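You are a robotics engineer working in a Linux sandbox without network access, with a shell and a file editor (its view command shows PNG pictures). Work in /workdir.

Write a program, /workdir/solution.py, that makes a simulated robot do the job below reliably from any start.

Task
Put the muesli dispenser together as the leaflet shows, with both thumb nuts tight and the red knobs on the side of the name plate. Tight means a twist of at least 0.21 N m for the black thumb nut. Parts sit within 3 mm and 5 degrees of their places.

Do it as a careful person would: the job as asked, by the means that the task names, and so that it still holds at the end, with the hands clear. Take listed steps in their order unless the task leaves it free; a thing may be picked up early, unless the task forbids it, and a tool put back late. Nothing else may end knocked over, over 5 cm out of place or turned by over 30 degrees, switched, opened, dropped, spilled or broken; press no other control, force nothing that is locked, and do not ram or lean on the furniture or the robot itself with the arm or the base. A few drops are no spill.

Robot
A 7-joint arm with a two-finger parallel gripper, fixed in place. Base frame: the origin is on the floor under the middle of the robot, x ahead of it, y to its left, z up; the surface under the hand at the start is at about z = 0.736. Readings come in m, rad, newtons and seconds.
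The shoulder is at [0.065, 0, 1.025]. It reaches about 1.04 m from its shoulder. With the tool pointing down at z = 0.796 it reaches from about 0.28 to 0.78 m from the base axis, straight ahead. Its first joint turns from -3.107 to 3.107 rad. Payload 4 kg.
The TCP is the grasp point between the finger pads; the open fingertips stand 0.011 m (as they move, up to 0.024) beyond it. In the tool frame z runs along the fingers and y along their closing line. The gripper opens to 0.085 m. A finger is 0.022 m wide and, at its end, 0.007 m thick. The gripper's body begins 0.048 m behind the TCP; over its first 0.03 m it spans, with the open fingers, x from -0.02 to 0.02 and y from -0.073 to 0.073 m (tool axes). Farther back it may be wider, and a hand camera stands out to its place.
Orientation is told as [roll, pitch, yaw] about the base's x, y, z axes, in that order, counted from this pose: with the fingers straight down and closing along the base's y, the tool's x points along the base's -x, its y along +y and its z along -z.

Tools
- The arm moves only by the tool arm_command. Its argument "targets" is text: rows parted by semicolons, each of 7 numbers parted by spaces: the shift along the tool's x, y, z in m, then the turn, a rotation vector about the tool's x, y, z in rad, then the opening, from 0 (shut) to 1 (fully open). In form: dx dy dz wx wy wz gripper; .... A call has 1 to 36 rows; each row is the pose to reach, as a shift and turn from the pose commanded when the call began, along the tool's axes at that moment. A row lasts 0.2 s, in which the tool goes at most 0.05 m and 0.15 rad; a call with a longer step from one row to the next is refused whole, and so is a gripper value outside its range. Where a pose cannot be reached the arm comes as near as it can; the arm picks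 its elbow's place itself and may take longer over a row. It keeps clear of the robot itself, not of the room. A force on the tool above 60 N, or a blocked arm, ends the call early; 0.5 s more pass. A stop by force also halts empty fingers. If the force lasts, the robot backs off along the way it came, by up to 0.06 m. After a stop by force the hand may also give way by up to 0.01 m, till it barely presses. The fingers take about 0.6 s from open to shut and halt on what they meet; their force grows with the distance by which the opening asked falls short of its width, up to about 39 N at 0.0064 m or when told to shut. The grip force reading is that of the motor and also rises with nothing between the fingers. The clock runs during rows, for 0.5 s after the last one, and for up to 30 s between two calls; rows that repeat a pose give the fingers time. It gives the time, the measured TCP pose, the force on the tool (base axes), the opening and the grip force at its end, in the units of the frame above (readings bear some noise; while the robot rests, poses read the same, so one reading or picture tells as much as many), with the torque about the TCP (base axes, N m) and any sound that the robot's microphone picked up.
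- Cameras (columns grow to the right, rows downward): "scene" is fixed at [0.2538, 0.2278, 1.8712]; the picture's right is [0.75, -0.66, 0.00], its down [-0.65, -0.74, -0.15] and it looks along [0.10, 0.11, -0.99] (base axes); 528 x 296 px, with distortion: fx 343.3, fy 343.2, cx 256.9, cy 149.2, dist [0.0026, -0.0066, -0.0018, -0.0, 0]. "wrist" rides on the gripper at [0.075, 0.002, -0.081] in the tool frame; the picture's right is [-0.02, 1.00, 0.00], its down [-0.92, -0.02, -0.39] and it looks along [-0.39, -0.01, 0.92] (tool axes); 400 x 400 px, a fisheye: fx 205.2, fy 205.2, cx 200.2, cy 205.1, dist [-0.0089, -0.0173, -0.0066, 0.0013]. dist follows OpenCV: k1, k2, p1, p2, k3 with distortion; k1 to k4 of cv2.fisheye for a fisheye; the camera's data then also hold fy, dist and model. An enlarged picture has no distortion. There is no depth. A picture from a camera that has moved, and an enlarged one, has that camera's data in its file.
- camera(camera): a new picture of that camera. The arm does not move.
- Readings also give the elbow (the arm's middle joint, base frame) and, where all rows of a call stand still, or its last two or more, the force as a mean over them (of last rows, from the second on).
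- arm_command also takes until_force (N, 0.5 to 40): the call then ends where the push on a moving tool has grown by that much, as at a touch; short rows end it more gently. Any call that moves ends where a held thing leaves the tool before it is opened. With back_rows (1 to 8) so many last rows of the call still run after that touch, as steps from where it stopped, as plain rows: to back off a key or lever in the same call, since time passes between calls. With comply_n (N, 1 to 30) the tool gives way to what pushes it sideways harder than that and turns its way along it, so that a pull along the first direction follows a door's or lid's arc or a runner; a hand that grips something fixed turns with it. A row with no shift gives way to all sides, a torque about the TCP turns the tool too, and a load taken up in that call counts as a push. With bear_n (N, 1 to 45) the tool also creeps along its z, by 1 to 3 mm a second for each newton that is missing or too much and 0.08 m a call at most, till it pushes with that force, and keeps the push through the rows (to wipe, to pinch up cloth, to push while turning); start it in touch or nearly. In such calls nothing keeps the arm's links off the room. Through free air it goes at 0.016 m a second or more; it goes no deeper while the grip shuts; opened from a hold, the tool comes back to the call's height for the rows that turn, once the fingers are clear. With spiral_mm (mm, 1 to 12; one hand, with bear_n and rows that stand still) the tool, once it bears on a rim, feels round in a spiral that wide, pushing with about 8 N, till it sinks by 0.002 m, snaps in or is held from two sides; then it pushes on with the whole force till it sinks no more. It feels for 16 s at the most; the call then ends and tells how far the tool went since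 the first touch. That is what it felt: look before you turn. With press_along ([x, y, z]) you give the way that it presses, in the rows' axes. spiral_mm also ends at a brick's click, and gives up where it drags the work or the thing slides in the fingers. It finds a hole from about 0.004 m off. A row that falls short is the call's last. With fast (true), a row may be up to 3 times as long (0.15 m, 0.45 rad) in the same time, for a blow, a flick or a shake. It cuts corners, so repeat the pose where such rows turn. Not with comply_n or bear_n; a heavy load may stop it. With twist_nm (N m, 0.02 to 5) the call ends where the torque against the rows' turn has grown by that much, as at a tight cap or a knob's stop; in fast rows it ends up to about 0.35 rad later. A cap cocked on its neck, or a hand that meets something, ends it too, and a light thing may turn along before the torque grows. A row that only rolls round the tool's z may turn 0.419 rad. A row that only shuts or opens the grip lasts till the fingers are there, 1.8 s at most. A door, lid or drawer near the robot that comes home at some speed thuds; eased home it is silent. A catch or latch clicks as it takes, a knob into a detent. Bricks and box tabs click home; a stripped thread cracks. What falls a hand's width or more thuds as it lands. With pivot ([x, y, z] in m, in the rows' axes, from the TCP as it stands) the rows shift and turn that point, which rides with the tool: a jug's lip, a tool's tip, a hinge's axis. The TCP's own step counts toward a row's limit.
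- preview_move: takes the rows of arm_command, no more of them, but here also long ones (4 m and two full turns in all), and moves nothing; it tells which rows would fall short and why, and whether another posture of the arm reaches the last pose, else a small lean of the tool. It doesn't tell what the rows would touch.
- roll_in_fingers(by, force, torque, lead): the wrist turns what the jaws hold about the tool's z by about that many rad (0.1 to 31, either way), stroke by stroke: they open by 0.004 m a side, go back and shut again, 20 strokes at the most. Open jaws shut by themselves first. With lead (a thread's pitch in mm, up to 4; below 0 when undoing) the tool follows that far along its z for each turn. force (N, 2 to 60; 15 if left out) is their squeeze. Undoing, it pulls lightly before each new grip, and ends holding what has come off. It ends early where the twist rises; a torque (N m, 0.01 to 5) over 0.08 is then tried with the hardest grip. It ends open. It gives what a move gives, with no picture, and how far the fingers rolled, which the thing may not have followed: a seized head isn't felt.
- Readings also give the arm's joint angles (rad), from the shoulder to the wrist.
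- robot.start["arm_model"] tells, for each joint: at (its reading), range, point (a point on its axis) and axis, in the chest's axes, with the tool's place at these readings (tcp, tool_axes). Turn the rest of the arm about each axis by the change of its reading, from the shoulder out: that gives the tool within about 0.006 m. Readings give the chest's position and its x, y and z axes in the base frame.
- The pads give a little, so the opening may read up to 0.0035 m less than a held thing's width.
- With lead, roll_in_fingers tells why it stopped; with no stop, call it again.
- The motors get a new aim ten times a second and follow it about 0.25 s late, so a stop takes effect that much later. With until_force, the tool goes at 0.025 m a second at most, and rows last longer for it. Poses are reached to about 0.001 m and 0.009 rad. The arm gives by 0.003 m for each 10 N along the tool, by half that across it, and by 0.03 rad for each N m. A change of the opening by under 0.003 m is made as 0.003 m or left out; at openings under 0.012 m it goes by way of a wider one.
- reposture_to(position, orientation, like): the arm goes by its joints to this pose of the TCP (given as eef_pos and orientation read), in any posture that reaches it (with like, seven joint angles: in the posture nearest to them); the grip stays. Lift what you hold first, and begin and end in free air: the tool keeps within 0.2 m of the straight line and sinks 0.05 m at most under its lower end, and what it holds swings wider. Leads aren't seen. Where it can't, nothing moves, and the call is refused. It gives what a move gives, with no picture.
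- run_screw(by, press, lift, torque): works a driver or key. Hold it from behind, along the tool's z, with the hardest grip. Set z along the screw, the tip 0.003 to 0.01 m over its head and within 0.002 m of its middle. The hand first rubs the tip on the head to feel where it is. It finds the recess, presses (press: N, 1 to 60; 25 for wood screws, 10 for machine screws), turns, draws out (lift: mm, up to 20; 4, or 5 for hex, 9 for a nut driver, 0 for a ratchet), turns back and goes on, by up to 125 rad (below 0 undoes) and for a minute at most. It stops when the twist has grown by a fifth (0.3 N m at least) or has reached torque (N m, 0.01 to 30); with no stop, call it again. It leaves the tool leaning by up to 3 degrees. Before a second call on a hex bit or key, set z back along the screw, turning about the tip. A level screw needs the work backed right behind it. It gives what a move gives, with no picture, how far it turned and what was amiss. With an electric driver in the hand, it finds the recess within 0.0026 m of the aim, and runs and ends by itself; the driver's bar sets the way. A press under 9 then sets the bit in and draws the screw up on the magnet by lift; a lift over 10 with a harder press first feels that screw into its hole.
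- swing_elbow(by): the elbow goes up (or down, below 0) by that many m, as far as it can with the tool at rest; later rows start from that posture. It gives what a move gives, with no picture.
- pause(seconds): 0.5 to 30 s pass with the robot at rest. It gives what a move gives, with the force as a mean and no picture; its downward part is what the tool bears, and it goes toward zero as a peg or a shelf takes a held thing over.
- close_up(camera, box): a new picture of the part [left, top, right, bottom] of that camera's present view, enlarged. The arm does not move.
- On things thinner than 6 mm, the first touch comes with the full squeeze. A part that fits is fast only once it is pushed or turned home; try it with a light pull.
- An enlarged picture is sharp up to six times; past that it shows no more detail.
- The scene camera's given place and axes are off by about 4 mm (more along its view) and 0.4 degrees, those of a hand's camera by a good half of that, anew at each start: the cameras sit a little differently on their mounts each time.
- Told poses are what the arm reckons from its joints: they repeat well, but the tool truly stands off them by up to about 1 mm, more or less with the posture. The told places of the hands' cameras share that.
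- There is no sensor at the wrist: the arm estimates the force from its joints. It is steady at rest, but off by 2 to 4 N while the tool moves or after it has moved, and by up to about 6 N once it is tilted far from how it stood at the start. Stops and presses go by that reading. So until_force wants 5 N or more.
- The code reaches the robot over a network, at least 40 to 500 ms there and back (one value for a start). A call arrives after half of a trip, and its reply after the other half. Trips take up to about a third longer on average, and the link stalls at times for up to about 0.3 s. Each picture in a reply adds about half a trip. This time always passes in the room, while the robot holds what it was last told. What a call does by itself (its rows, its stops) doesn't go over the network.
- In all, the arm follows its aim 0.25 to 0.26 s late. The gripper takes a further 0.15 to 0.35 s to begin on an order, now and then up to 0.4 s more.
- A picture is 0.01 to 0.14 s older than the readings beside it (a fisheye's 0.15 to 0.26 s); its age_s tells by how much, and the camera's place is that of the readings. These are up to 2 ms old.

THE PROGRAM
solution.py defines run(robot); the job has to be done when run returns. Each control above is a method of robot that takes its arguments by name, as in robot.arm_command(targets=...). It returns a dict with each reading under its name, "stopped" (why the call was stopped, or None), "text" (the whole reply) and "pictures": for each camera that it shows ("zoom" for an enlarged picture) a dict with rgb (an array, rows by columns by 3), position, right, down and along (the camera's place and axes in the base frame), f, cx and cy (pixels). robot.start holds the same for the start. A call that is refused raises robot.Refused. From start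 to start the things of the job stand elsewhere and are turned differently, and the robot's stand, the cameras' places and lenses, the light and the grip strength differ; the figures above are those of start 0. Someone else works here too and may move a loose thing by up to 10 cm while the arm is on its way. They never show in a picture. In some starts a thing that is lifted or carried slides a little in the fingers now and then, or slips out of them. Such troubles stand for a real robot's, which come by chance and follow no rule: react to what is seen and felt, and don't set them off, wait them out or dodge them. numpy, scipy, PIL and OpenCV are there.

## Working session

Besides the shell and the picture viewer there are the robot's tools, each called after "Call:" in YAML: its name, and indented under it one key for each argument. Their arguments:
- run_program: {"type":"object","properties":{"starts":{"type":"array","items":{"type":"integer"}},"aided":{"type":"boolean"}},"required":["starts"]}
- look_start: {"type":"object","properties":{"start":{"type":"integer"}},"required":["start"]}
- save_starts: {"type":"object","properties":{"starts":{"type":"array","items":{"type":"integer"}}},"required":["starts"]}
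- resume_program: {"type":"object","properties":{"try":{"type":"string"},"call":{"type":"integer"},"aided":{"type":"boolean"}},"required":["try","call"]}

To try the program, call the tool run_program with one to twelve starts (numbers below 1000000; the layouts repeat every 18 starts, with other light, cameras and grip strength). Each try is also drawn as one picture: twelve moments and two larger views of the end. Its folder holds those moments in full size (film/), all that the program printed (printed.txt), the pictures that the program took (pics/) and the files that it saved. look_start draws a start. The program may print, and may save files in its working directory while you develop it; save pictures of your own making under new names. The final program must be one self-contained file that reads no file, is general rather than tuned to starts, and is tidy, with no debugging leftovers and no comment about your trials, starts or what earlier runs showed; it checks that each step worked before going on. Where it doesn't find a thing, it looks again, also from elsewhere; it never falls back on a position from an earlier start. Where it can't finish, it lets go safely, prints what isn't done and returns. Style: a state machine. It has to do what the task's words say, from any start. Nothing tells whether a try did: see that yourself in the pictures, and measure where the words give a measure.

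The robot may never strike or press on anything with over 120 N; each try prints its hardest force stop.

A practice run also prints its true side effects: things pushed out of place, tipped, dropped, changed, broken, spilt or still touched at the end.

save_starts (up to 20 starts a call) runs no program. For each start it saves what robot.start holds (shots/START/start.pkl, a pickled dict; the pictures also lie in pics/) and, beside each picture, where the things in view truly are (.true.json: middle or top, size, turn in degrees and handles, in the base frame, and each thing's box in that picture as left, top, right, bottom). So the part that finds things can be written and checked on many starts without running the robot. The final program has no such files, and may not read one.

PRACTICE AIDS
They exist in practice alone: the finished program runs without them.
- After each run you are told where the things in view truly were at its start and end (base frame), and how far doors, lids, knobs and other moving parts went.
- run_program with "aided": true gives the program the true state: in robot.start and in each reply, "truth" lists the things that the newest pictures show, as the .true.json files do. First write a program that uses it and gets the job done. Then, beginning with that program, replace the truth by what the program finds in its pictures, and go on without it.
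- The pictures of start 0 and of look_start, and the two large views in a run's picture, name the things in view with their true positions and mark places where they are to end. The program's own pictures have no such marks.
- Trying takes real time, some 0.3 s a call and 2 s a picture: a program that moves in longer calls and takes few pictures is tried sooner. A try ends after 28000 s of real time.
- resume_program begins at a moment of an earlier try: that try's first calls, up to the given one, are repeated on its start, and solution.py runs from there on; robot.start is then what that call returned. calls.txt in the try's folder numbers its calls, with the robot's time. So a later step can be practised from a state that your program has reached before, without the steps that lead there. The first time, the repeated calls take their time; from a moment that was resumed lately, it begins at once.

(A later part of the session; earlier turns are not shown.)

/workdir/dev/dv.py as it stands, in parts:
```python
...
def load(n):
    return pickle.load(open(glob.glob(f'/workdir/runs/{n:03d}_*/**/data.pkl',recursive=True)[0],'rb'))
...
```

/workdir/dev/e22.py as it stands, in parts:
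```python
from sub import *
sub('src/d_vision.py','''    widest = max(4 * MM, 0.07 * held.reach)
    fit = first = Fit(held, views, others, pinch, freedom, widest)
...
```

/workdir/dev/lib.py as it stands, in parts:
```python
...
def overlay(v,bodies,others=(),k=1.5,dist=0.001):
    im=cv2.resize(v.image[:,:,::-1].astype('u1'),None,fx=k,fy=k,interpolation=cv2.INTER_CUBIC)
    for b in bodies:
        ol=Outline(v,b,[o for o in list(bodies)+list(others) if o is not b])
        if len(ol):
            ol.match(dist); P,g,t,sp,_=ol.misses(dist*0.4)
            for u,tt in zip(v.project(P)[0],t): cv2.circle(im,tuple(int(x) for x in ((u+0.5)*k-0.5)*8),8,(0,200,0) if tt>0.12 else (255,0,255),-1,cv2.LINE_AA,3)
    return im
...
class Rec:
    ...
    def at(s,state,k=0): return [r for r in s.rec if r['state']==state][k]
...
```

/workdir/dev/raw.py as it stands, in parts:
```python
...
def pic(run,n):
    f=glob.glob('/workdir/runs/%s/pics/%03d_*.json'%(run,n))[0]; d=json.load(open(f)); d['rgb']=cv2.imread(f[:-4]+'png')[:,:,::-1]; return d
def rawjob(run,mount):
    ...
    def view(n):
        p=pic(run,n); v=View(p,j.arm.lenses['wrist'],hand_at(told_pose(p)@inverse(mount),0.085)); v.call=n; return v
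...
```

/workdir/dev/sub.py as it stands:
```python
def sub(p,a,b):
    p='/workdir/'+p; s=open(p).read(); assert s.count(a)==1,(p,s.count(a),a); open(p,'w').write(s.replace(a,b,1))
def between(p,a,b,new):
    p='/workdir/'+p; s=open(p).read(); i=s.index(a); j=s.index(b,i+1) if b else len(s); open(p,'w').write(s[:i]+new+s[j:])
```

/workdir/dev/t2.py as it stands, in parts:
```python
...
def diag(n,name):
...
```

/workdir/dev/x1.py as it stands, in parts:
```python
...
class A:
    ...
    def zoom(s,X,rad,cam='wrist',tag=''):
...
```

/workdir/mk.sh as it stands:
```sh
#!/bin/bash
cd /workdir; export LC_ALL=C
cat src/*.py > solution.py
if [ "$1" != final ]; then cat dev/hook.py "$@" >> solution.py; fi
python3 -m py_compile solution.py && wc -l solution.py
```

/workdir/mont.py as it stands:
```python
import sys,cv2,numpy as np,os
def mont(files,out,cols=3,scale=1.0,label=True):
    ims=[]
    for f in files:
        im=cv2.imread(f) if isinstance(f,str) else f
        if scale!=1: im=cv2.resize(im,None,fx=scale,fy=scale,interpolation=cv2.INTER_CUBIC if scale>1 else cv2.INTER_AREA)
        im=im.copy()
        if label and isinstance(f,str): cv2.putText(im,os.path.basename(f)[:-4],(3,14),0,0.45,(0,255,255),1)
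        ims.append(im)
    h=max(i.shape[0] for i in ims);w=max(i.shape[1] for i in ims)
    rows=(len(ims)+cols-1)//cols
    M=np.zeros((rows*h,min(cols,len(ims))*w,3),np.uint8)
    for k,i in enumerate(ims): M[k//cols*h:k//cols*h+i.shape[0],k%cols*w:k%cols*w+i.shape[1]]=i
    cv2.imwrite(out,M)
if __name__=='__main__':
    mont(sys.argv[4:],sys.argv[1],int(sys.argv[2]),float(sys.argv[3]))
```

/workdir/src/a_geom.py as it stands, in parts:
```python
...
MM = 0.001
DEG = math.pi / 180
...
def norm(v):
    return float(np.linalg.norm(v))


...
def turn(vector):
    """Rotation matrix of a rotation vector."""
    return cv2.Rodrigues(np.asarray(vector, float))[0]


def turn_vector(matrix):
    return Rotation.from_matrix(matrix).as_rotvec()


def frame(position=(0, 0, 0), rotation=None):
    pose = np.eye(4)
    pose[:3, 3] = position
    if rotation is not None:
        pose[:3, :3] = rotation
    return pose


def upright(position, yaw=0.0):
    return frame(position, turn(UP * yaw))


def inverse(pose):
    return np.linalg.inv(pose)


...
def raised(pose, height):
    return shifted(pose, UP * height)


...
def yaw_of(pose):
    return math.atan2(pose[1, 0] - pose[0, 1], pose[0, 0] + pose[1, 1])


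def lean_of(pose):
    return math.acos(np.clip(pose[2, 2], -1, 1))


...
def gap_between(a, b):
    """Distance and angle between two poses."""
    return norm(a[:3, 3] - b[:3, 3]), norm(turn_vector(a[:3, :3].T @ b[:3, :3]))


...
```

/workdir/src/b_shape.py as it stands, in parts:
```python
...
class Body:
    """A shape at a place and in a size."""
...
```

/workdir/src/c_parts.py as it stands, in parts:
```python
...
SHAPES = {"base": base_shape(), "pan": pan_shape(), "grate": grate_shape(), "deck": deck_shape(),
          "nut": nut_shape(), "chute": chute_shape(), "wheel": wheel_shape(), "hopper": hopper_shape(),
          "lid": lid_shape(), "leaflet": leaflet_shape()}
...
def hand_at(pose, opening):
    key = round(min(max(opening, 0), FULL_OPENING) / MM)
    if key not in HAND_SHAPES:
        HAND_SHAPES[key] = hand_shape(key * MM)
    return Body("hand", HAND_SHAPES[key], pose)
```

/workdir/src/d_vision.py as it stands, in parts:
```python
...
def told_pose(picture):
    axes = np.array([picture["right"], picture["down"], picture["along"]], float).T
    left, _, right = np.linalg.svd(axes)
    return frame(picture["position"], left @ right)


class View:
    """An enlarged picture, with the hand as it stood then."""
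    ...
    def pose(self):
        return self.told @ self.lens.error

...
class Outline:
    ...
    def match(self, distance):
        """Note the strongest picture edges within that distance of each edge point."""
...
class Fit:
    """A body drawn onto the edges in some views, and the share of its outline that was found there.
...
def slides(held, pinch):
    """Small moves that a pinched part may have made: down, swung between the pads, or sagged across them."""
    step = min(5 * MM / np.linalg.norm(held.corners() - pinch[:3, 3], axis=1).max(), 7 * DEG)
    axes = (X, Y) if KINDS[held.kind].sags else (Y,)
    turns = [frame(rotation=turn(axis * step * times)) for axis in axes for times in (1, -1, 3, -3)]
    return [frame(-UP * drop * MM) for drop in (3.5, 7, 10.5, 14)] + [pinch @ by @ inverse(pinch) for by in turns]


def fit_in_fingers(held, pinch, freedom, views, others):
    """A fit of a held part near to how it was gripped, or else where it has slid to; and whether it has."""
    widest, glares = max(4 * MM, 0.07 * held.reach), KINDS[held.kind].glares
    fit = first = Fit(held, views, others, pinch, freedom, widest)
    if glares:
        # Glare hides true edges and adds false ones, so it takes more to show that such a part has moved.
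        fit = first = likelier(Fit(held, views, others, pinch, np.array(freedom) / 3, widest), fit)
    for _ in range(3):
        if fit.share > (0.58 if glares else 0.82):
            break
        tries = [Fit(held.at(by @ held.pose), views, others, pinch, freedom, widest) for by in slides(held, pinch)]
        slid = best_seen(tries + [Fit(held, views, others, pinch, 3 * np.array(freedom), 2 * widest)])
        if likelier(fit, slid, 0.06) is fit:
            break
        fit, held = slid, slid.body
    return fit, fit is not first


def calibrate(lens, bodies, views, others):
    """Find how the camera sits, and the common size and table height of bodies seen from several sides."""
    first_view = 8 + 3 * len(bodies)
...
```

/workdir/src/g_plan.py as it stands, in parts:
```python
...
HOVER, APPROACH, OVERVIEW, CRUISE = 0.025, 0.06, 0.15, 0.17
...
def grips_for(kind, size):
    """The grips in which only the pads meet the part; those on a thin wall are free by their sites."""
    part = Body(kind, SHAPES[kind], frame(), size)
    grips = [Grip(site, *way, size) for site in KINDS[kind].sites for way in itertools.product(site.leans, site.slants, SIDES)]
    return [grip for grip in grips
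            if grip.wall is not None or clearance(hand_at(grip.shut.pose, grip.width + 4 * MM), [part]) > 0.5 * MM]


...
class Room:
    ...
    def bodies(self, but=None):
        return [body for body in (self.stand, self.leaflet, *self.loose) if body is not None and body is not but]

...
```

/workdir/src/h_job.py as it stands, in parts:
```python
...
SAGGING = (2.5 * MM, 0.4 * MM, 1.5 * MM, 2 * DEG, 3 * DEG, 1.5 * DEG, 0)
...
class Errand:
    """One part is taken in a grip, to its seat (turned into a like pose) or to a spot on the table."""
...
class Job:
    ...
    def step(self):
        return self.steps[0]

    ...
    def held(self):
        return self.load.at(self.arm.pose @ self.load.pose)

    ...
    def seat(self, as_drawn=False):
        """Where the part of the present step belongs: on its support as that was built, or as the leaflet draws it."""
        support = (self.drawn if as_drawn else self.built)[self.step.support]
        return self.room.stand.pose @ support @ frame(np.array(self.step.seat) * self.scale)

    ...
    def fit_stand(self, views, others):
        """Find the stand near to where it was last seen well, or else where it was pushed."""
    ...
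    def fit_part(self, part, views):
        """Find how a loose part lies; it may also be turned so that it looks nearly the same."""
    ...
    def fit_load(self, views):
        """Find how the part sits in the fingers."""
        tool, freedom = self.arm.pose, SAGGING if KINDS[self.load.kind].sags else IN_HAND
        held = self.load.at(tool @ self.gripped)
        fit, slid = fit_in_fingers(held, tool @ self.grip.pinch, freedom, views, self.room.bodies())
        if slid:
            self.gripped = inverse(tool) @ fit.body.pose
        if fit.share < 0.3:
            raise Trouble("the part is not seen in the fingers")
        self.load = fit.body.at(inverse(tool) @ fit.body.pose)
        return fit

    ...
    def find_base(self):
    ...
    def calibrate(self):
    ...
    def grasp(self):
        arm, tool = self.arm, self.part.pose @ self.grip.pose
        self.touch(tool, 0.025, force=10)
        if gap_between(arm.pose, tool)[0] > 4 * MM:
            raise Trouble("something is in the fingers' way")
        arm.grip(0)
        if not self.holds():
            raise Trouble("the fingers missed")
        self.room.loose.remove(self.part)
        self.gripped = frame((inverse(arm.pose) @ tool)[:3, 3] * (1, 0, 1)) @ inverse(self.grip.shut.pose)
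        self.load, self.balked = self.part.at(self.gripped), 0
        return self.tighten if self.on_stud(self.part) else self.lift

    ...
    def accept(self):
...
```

```bash
cd /workdir/dev && cat > h301.py <<'EOF'
from raw import *
S=pickle.load(open('/workdir/shots/301/start.pkl','rb'))
tool=frame(S['eef_pos'],Rotation.from_euler("xyz", S["orientation"]).as_matrix() @ np.diag([-1.0, 1, -1]))
mount=inverse(tool)@told_pose(S['pictures']['wrist'])
run='032_start301'
j=rawjob(run,mount); j.N=sorted(int(os.path.basename(f).split('_')[0]) for f in glob.glob('/workdir/runs/%s/pics/*zoom.json'%run)); print(j.N[:24])
j.views=[j.view(n) for n in j.N[:16]]; j.find_base()
cal=[[j.view(n)] for n in j.N[16:21]]; j.travel=lambda p:0; j.lookout=lambda *a:0; j.views_of=lambda b:cal.pop(0)
j.calibrate(); s=j.room.stand; print(s.position,s.size,yaw_of(s.pose)/DEG,j.arm.lenses['wrist'].error[:3,3]*1e3)
pickle.dump(dict(mount=mount,pose=s.pose,size=s.size,error=j.arm.lenses['wrist'].error,ground=j.arm.lenses['wrist'].ground),open('/workdir/tmp/h301.pkl','wb'))
EOF
python3 h301.py
cat > h301b.py <<'EOF'
from raw import *
D=pickle.load(open('/workdir/tmp/h301.pkl','rb')); mount=D['mount']; run='032_start301'
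j=rawjob(run,mount); L=j.arm.lenses['wrist']; L.error=D['error']; L.ground=D['ground']
room=j.room; room.stand=Body('base',SHAPES['base'],D['pose'],D['size']); room.table=D['pose'][2,3]; j.anchor=D['pose']; size=D['size']; j.reseated=0
while j.step.name!='right hopper':
    room.loose=[Body(j.step.kind,SHAPES[j.step.kind],j.seat(),size)]; j.accept()
def tool(n): return told_pose(pic(run,n))@inverse(mount)
def V(ns,w): return [View(pic(run,n),L,hand_at(tool(n),w)) for n in ns]
part=Body('hopper',SHAPES['hopper'],upright((0.529,-0.607,room.table),0),size)
part=j.fit_part(part,V((592,593,594,596,597,598),0.021)).body
t=raised(tool(602),-APPROACH)
side=np.sign((t[:3,3]-part.position)@t[:3,1]); y=t[:3,1]*side
part.pose=upright(part.position,math.atan2(y[1],y[0])-math.pi/2)
grip=min(grips_for('hopper',size),key=lambda g:sum(np.array(gap_between(part.pose@g.pose,t))*(20,1)))
j.errand=Errand(part,grip); j.gripped=inverse(grip.pose); j.load=part.at(j.gripped)
SETS=((602,603,604),(607,608,609),(611,613,614),(616,617,618),(620,621,622),(624,625,626),(629,630,631))
if __name__=='__main__':
  print(part.position,gap_between(part.pose@grip.pose,t),lean_of(t)/DEG)
  ims=[]
  for ns in SETS:
    j.arm.pose=tool(ns[0]); v=V(ns,0.003); g=j.gripped; f=j.fit_load(v); fs=j.fit_stand(v,[j.held()])
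    d=grip.pose@j.load.pose; o=inverse(j.seat())@j.held().pose
    print(ns[0],'%.2f %.2f %d'%(f.share,f.trust,f.count),'slid' if g is not j.gripped else '','d',d[:3,3]*1e3,turn_vector(d[:3,:3])/DEG,'off',o[:3,3]*1e3,'stand %.2f %d'%(fs.share,fs.count),(room.stand.position-D['pose'][:3,3])*1e3)
    ims+=[overlay(x,[j.held()],[room.stand],k=1) for x in v[1:]]
  mont(ims[:4]+ims[-2:],'/workdir/tmp/a.png')
EOF
python3 h301b.py; cat mont.py
```

```text
[10, 11, 13, 14, 17, 18, 20, 21, 24, 25, 27, 28, 31, 33, 36, 38, 42, 45, 47, 50, 52, 57, 58, 60]
[ 0.453 -0.242  0.743] 0.9921482692363909 -112.50288034925875 [0.901 4.004 0.822]
[ 0.528 -0.608  0.743] (0.0006549047215923657, 0.005708855306753354) 159.83128167047244
602 0.44 0.18 842  d [-1.475 -3.376 -0.136] [-1.772 -0.352 -0.545] off [ 254.626  209.913 -131.911] stand 0.00 0 [0. 0. 0.]
607 0.72 0.34 736  d [-2.06  -0.263  0.388] [-0.372 -0.085 -0.738] off [ 4.584 15.835 49.517] stand 0.85 228 [-0.405 -0.711 -0.141]
611 0.81 0.37 747 slid d [-1.699 -0.283  0.86 ] [-0.644 -0.325 -0.926] off [ 3.794 18.295 22.869] stand 0.83 268 [ 0.2    0.091 -0.181]
616 0.82 0.38 753  d [-1.542 -0.317  0.811] [-0.714 -0.483 -1.017] off [ 0.871 18.36  21.989] stand 0.82 293 [ 0.3    0.086 -0.004]
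620 0.81 0.39 738  d [-1.537  0.007  1.02 ] [-0.561 -0.442 -0.997] off [ 4.894 14.799 24.793] stand 0.85 364 [ 0.157  0.252 -0.037]
624 0.84 0.39 736  d [-1.405 -0.107  0.926] [-0.616 -0.527 -1.056] off [ 3.735 16.106 25.885] stand 0.83 340 [ 0.1   -0.15  -0.074]
629 0.83 0.38 736  d [-1.196 -0.224  0.981] [-0.647 -0.593 -1.003] off [ 4.418 16.813 10.886] stand 0.83 333 [ 0.378  0.021 -0.023]cat: mont.py: No such file or directory
```

View /workdir/tmp/a.png

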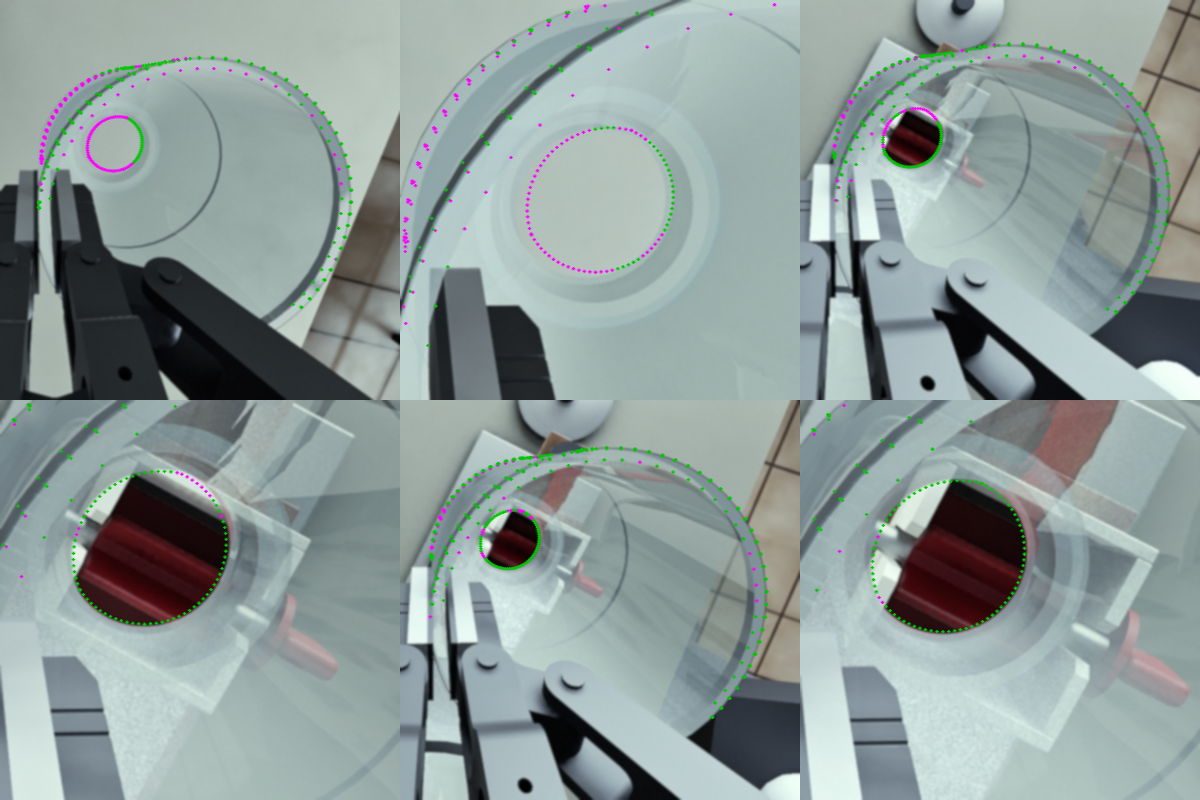

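```bash
cd /workdir/dev && cat > h301c.py <<'EOF'
from h301b import *
def show(p): d=grip.pose@p; return '%s %s'%((d[:3,3]*1e3).round(1),(turn_vector(d[:3,:3])/DEG).round(1))
for ns,z in zip(SETS[1:],(j.entry+HOVER,j.entry,j.entry,j.entry,j.entry,-0.0007)):
    t=tool(ns[0]); y=yaw_of(t@j.gripped); bel=upright(raised(j.seat(),z)[:3,3],y); print(ns[0],'believed',show(inverse(t)@bel),end=' ')
    k=SETS.index(ns)-1; ps=SETS[k]; tp=tool(ps[0]); h=j.load.at(tp@inverse(t)@bel)
    f=Fit(h,V(ps,0.003),room.bodies(),tp@grip.pinch,SAGGING,2*MM); f0=Fit(j.load.at(tp@j.gripped),V(ps,0.003),room.bodies(),tp@grip.pinch,SAGGING,max(4*MM,0.07*h.reach));f1=Fit(j.load.at(tp@j.gripped),V(ps,0.003),room.bodies(),tp@grip.pinch,SAGGING,2*MM)
    print('| in',ps[0],'wrong %.2f %.2f %d'%(f.share,f.trust,f.count),'as gripped %.2f %.2f'%(f0.share,f0.trust),'narrow %.2f %.2f'%(f1.share,f1.trust),show(inverse(tp)@f1.body.pose))
EOF
python3 h301c.py; cd ..; echo; grep -h "fit_load" runs/0{22,24,25,28,29,31}_*/log.txt | awk '{split($3,a,"/"); k=$2; b=int(a[1]*10); h[k" "b]++; ks[k]=1} END{for(k in ks){printf "%s: ",k; for(b=2;b<=10;b++) printf "%d ",h[k" "b]; print ""}}'
```

```text
607 believed [-15.3 -12.1  -7.7] [-5.2  6.1  0. ] | in 602 wrong 0.46 0.20 590 as gripped 0.44 0.18 narrow 0.42 0.17 [-1.8 -0.5  0.1] [-0.5 -0.1 -0.6]
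611 believed [-14.2 -15.2  -5.3] [-6.   5.2  0. ] | in 607 wrong 0.53 0.23 594 as gripped 0.72 0.34 narrow 0.47 0.23 [-2.  -0.2  0.9] [-0.1  0.7 -0.2]
616 believed [-11.3 -16.9  -4.5] [-7.2  4.3  0. ] | in 611 wrong 0.47 0.19 561 as gripped 0.73 0.34 narrow 0.53 0.25 [-1.9 -0.5  0.6] [-0.3  0.5 -0.3]
620 believed [-13.2 -11.5  -8. ] [-4.4  4.8 -0. ] | in 616 wrong 0.53 0.21 672 as gripped 0.73 0.35 narrow 0.58 0.27 [-1.8 -0.6  0.4] [-0.4  0.2 -0.4]
624 believed [-13.1 -13.4  -8.8] [-5.4  4.8 -0. ] | in 620 wrong 0.46 0.21 595 as gripped 0.74 0.35 narrow 0.55 0.27 [-1.7 -0.1  1. ] [-0.1  0.7 -0.2]
629 believed [-13.7 -14.1  -8.2] [-5.6  5.2 -0. ] | in 624 wrong 0.47 0.20 594 as gripped 0.77 0.35 narrow 0.53 0.26 [-1.6 -0.3  0.7] [-0.2  0.6 -0.2]

pan: 0 1 0 11 60 78 87 74 5 
wheel: 0 0 0 1 5 33 175 280 2 
hopper: 0 0 1 8 26 66 315 87 0 
chute: 0 0 0 0 2 16 88 333 0 
nut: 0 0 0 1 4 12 50 285 14 
lid: 0 0 0 0 0 1 26 341 2 
deck: 0 0 0 0 0 20 113 119 0 
grate: 0 0 0 0 0 29 209 164 0 
```

```bash
cd /workdir && cat > dev/fl.py <<'EOF'
import glob,re,numpy as np
rows=[]
for f in sorted(glob.glob('/workdir/runs/0[23][0-9]_*/log.txt')):
    if int(f.split('/')[3][:3])<22: continue
    st=''
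    for l in open(f):
        if l.startswith('=='): st=l.split()[1]
        m=re.match(r'\s+fit_load(\d+) (\w+) ([\d.]+)/(\d+) moved \[(.*?)\] \[(.*?)\] true \[(.*?)\]',l)
        if m:
            v=lambda s:np.array(s.split(),float)
            rows.append((f.split('/')[3],st,int(m[1]),m[2],float(m[3]),np.linalg.norm(v(m[5])),np.linalg.norm(v(m[6])),np.linalg.norm(v(m[7]))))
print(len(rows))
for r in rows:
    if r[3]!='wheel' and (r[7]>3 or r[5]>5.5) or r[3]=='wheel' and r[5]>5.5: print('%s %s %d %s share %.2f moved %.1f %.1f err %.1f'%r)
EOF
python3 dev/fl.py | tail -70
```

```text
022_start162 lift 197 hopper share 0.63 moved 7.0 1.8 err 5.9
022_start162 align 198 hopper share 0.61 moved 7.0 1.9 err 5.4
022_start162 align 200 hopper share 0.62 moved 7.0 2.9 err 4.6
022_start162 align 202 hopper share 0.61 moved 6.9 2.8 err 5.1
022_start162 insert 204 hopper share 0.83 moved 6.9 1.5 err 2.0
022_start162 set_down 211 hopper share 0.86 moved 9.1 3.8 err 2.4
022_start181 align 96 nut share 0.94 moved 6.2 12.1 err 5.6
022_start181 align 98 nut share 0.97 moved 0.2 0.1 err 6.3
022_start181 align 100 nut share 0.96 moved 0.1 0.3 err 5.4
022_start181 align 102 nut share 0.92 moved 0.1 0.1 err 5.9
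022_start181 align 104 nut share 0.92 moved 0.3 0.3 err 5.5
022_start181 align 106 nut share 0.89 moved 0.3 0.1 err 6.2
022_start181 align 108 nut share 0.91 moved 0.2 0.2 err 5.7
022_start181 align 110 nut share 0.93 moved 0.3 0.3 err 6.0
022_start181 align 112 nut share 0.93 moved 0.2 0.2 err 5.9
022_start181 align 114 nut share 0.90 moved 0.2 0.2 err 5.6
022_start181 align 116 nut share 0.96 moved 0.3 0.2 err 5.3
022_start181 lift 191 hopper share 0.85 moved 8.1 6.4 err 1.3
022_start181 set_down 192 hopper share 0.91 moved 9.3 7.2 err 1.7
022_start185 set_down 135 hopper share 0.92 moved 9.6 6.5 err 1.2
022_start187 lift 112 hopper share 0.69 moved 1.1 1.0 err 3.7
022_start187 set_down 113 hopper share 0.59 moved 1.5 2.4 err 3.7
022_start190 set_down 160 hopper share 0.95 moved 6.5 2.9 err 1.0
022_start192 align 3 pan share 0.84 moved 6.4 3.2 err 1.2
022_start192 align 67 nut share 0.96 moved 4.0 10.3 err 3.8
022_start192 align 69 nut share 0.96 moved 0.1 0.3 err 4.5
022_start192 align 71 nut share 0.95 moved 0.3 0.4 err 3.1
022_start192 align 73 nut share 0.96 moved 0.3 0.4 err 3.9
022_start192 align 77 nut share 0.96 moved 0.6 0.3 err 3.7
022_start192 lift 158 hopper share 0.90 moved 6.5 6.2 err 0.8
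022_start192 lift 162 hopper share 0.83 moved 13.8 6.0 err 0.2
022_start193 set_down 144 hopper share 0.92 moved 5.9 2.6 err 1.3
022_start193 lift 151 hopper share 0.60 moved 0.6 1.5 err 3.5
022_start195 set_down 132 hopper share 0.84 moved 2.9 2.8 err 3.1
022_start196 lift 2 pan share 0.77 moved 1.8 2.1 err 4.1
024_start212 align 21 grate share 0.83 moved 6.7 2.7 err 2.5
024_start213 align 19 grate share 0.76 moved 1.6 4.5 err 3.0
024_start220 lift 133 hopper share 0.60 moved 2.8 1.6 err 3.4
025_start225 set_down 2 pan share 0.32 moved 0.9 0.4 err 84.5
025_start227 lift 159 hopper share 0.77 moved 5.8 5.0 err 1.5
025_start228 insert 9 pan share 0.75 moved 3.1 0.3 err 3.0
025_start230 align 124 hopper share 0.77 moved 5.6 3.8 err 1.0
025_start230 align 126 hopper share 0.81 moved 5.8 4.0 err 1.2
025_start230 align 128 hopper share 0.81 moved 5.8 4.0 err 1.5
025_start230 insert 130 hopper share 0.83 moved 5.8 4.1 err 0.9
027_start240 lift 17 grate share 0.78 moved 1.8 0.6 err 3.0
027_start240 align 18 grate share 0.66 moved 1.9 0.8 err 3.6
027_start240 align 20 grate share 0.86 moved 1.1 0.5 err 3.8
027_start240 align 22 grate share 0.86 moved 1.2 0.5 err 3.9
027_start240 insert 24 grate share 0.91 moved 0.9 0.5 err 3.6
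027_start241 align 3 pan share 0.81 moved 5.2 2.3 err 3.1
028_start241 align 5 pan share 0.81 moved 5.4 2.5 err 3.4
028_start243 insert 7 pan share 0.69 moved 4.5 2.3 err 3.7
028_start249 insert 9 pan share 0.95 moved 5.7 2.0 err 0.6
029_start260 lift 15 grate share 0.77 moved 0.9 0.6 err 3.0
029_start260 align 31 grate share 0.88 moved 0.4 0.6 err 3.1
031_start270 align 119 hopper share 0.83 moved 5.9 0.5 err 1.1
031_start270 insert 121 hopper share 0.83 moved 5.8 0.5 err 1.8
031_start277 lift 134 hopper share 0.54 moved 2.8 0.6 err 3.5
031_start277 align 139 hopper share 0.71 moved 3.5 1.9 err 4.1
031_start277 align 141 hopper share 0.70 moved 0.0 0.2 err 4.3
031_start277 insert 143 hopper share 0.69 moved 0.2 0.2 err 3.5
031_start279 align 138 hopper share 0.75 moved 9.2 4.6 err 0.9
031_start279 align 140 hopper share 0.76 moved 9.3 4.6 err 0.5
031_start279 align 142 hopper share 0.74 moved 9.4 4.6 err 1.0
031_start279 insert 144 hopper share 0.85 moved 9.6 4.9 err 1.1
031_start281 align 59 nut share 0.59 moved 7.3 14.4 err 4.4
031_start281 set_down 61 nut share 0.74 moved 2.0 7.7 err 3.9
031_start281 lift 144 hopper share 0.77 moved 1.9 1.9 err 3.4
031_start281 align 145 hopper share 0.85 moved 11.9 7.6 err 1.2
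```

```bash
cd /workdir && cat >> dev/fl.py <<'EOF'
print('----')
for k in ('pan','grate','deck','chute','wheel','hopper','lid'):
    s=sorted((r[4],round(r[7],1)) for r in rows if r[3]==k and r[1]=='insert'); print(k,len(s),[(a,float(b)) for a,b in s[:8]])
EOF
python3 dev/fl.py | sed -n '/----/,$p'; grep -n "^SURE\|SURE =" src/*.py; grep -n "SURE" src/*.py | head
```

```text
----
pan 73 [(0.55, 0.8), (0.56, 1.3), (0.57, 1.2), (0.57, 1.2), (0.58, 0.6), (0.59, 0.5), (0.59, 1.3), (0.6, 0.8)]
grate 86 [(0.85, 1.2), (0.85, 1.2), (0.86, 0.6), (0.86, 1.5), (0.87, 1.1), (0.87, 1.3), (0.88, 0.6), (0.88, 0.6)]
deck 48 [(0.76, 1.3), (0.77, 1.0), (0.77, 1.1), (0.79, 1.7), (0.8, 1.2), (0.81, 0.6), (0.81, 0.6), (0.82, 0.7)]
chute 95 [(0.75, 0.5), (0.76, 0.9), (0.76, 1.0), (0.77, 0.9), (0.77, 1.0), (0.79, 0.3), (0.79, 0.4), (0.79, 1.0)]
wheel 94 [(0.58, 1.2), (0.65, 1.8), (0.67, 1.7), (0.67, 1.7), (0.68, 1.1), (0.69, 1.7), (0.71, 1.1), (0.72, 0.6)]
hopper 90 [(0.69, 3.5), (0.76, 0.5), (0.77, 0.7), (0.77, 0.7), (0.78, 0.8), (0.79, 0.9), (0.79, 1.0), (0.8, 1.6)]
lid 88 [(0.86, 1.6), (0.9, 0.8), (0.9, 0.8), (0.9, 0.9), (0.91, 0.6), (0.91, 1.2), (0.92, 0.7), (0.92, 1.1)]
src/e_search.py:119:SEEN, SURE = 0.5, 0.72
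src/e_search.py:119:SEEN, SURE = 0.5, 0.72
src/h_job.py:307:                if fit.share > SURE or self.surveyed:
src/h_job.py:315:            if sum(fit.share > SURE for fit in found) == count:
src/h_job.py:318:        room.note_top(fit.body for fit in found if fit.share > SURE and lean_of(fit.body.pose) < 1 * DEG)
```

```bash
cd /workdir && grep -n "gripped" src/*.py | cut -c1-170 && cat > dev/e33.py <<'EOF'
from sub import sub
sub('src/d_vision.py', '''def fit_in_fingers(held, pinch, freedom, views, others):
    """A fit of a held part near to how it was gripped, or else where it has slid to; and whether it has."""
''', '''def fit_in_fingers(held, earlier, pinch, freedom, views, others):
    """A fit of a held part near to how it last sat, or else in an earlier pose or where it has slid to; and whether it has."""
''')
sub('src/d_vision.py', '''        tries = [Fit(held.at(by @ held.pose), views, others, pinch, freedom, widest) for by in slides(held, pinch)]
''', '''        starts = [by @ held.pose for by in slides(held, pinch)] + earlier
        tries = [Fit(held.at(start), views, others, pinch, freedom, widest) for start in starts]
''')
sub('src/d_vision.py', '''        fit, held = slid, slid.body
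    return fit, fit is not first
''', '''        fit, held = slid, slid.body
    # Where edges are faint, one of many wrong poses will look a little better by chance.
    if fit.share < min(first.share + 0.2, 0.65):
        fit = first
    return fit, fit is not first
''')
sub('src/h_job.py', '''        held = self.load.at(tool @ self.gripped)
        fit, slid = fit_in_fingers(held, tool @ self.grip.pinch, freedom, views, self.room.bodies())
        if slid:
            self.gripped = inverse(tool) @ fit.body.pose
''', '''        *earlier, latest = (tool @ pose for pose in self.gripped)
        fit, slid = fit_in_fingers(self.load.at(latest), earlier, tool @ self.grip.pinch, freedom, views, self.room.bodies())
        if slid:
            self.gripped = [self.gripped[0], inverse(tool) @ fit.body.pose]
''')
sub('src/h_job.py', '''        self.gripped = frame((inverse(arm.pose) @ tool)[:3, 3] * (1, 0, 1)) @ inverse(self.grip.shut.pose)
        self.load, self.balked = self.part.at(self.gripped), 0
''', '''        self.gripped = [frame((inverse(arm.pose) @ tool)[:3, 3] * (1, 0, 1)) @ inverse(self.grip.shut.pose)]
        self.load, self.balked = self.part.at(self.gripped[0]), 0
''')
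EOF
cat > dev/h301d.py <<'EOF'
from h301b import *
rng=np.random.default_rng(int(sys.argv[1])); new='earlier' in open('/workdir/src/d_vision.py').read()
for k in range(3):
    g=frame(rng.normal(0,0.0003,3),turn(rng.normal(0,0.002,3)))@inverse(grip.pose); j.gripped=[g] if new else g; out=[]
    for ns in SETS[:3]:
        j.arm.pose=tool(ns[0]); g=j.gripped; f=j.fit_load(V(ns,0.003)); d=grip.pose@j.load.pose
        out.append('%.2f %s %.1f'%(f.share,'slid' if g is not j.gripped else '-',norm(d[:3,3])*1e3))
    print(new,out,flush=True)
EOF
cd dev; (timeout 280 python3 h301d.py 1 & timeout 280 python3 h301d.py 2; wait); python3 e33.py; (timeout 280 python3 h301d.py 1 & timeout 280 python3 h301d.py 2; wait)
```

```text
src/a_geom.py:4:again before it is gripped, in the fingers and on its seat. The class Job at the end is the state machine.
src/d_vision.py:247:    """A fit of a held part near to how it was gripped, or else where it has slid to; and whether it has."""
src/h_job.py:42:        self.errand = self.load = self.gripped = self.focus = self.anchor = None
src/h_job.py:249:        held = self.load.at(tool @ self.gripped)
src/h_job.py:252:            self.gripped = inverse(tool) @ fit.body.pose
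src/h_job.py:558:        self.gripped = frame((inverse(arm.pose) @ tool)[:3, 3] * (1, 0, 1)) @ inverse(self.grip.shut.pose)
src/h_job.py:559:        self.load, self.balked = self.part.at(self.gripped), 0
False ['0.49 slid 21.5', '0.57 slid 20.8', '0.53 - 21.0']
False ['0.44 - 3.6', '0.74 - 2.1', '0.82 slid 1.9']
False ['0.43 - 3.8', '0.78 slid 2.1', '0.81 - 2.0']
False ['0.49 slid 21.6', '0.57 slid 20.8', '0.53 - 21.0']
False ['0.52 slid 9.5', '0.79 slid 2.1', '0.81 - 2.0']
False ['0.52 slid 9.5', '0.79 slid 2.1', '0.81 - 2.0']
True ['0.44 - 3.6', '0.74 - 2.1', '0.82 slid 1.9']
True ['0.42 - 4.0', '0.78 slid 2.1', '0.81 - 2.0']
True ['0.43 - 3.8', '0.78 slid 2.1', '0.81 - 2.0']
True ['0.42 - 3.9', '0.78 slid 2.1', '0.81 - 1.9']
True ['0.45 - 3.5', '0.75 - 2.1', '0.76 - 1.9']
True ['0.44 - 3.6', '0.74 - 2.1', '0.81 slid 1.9']
```

```bash
cd /workdir && ./mk.sh final && python3 -c "import solution" && awk 'length>130' solution.py | wc -l && cp solution.py tmp/solution_033.py
```

```text
2372 solution.py
1
```

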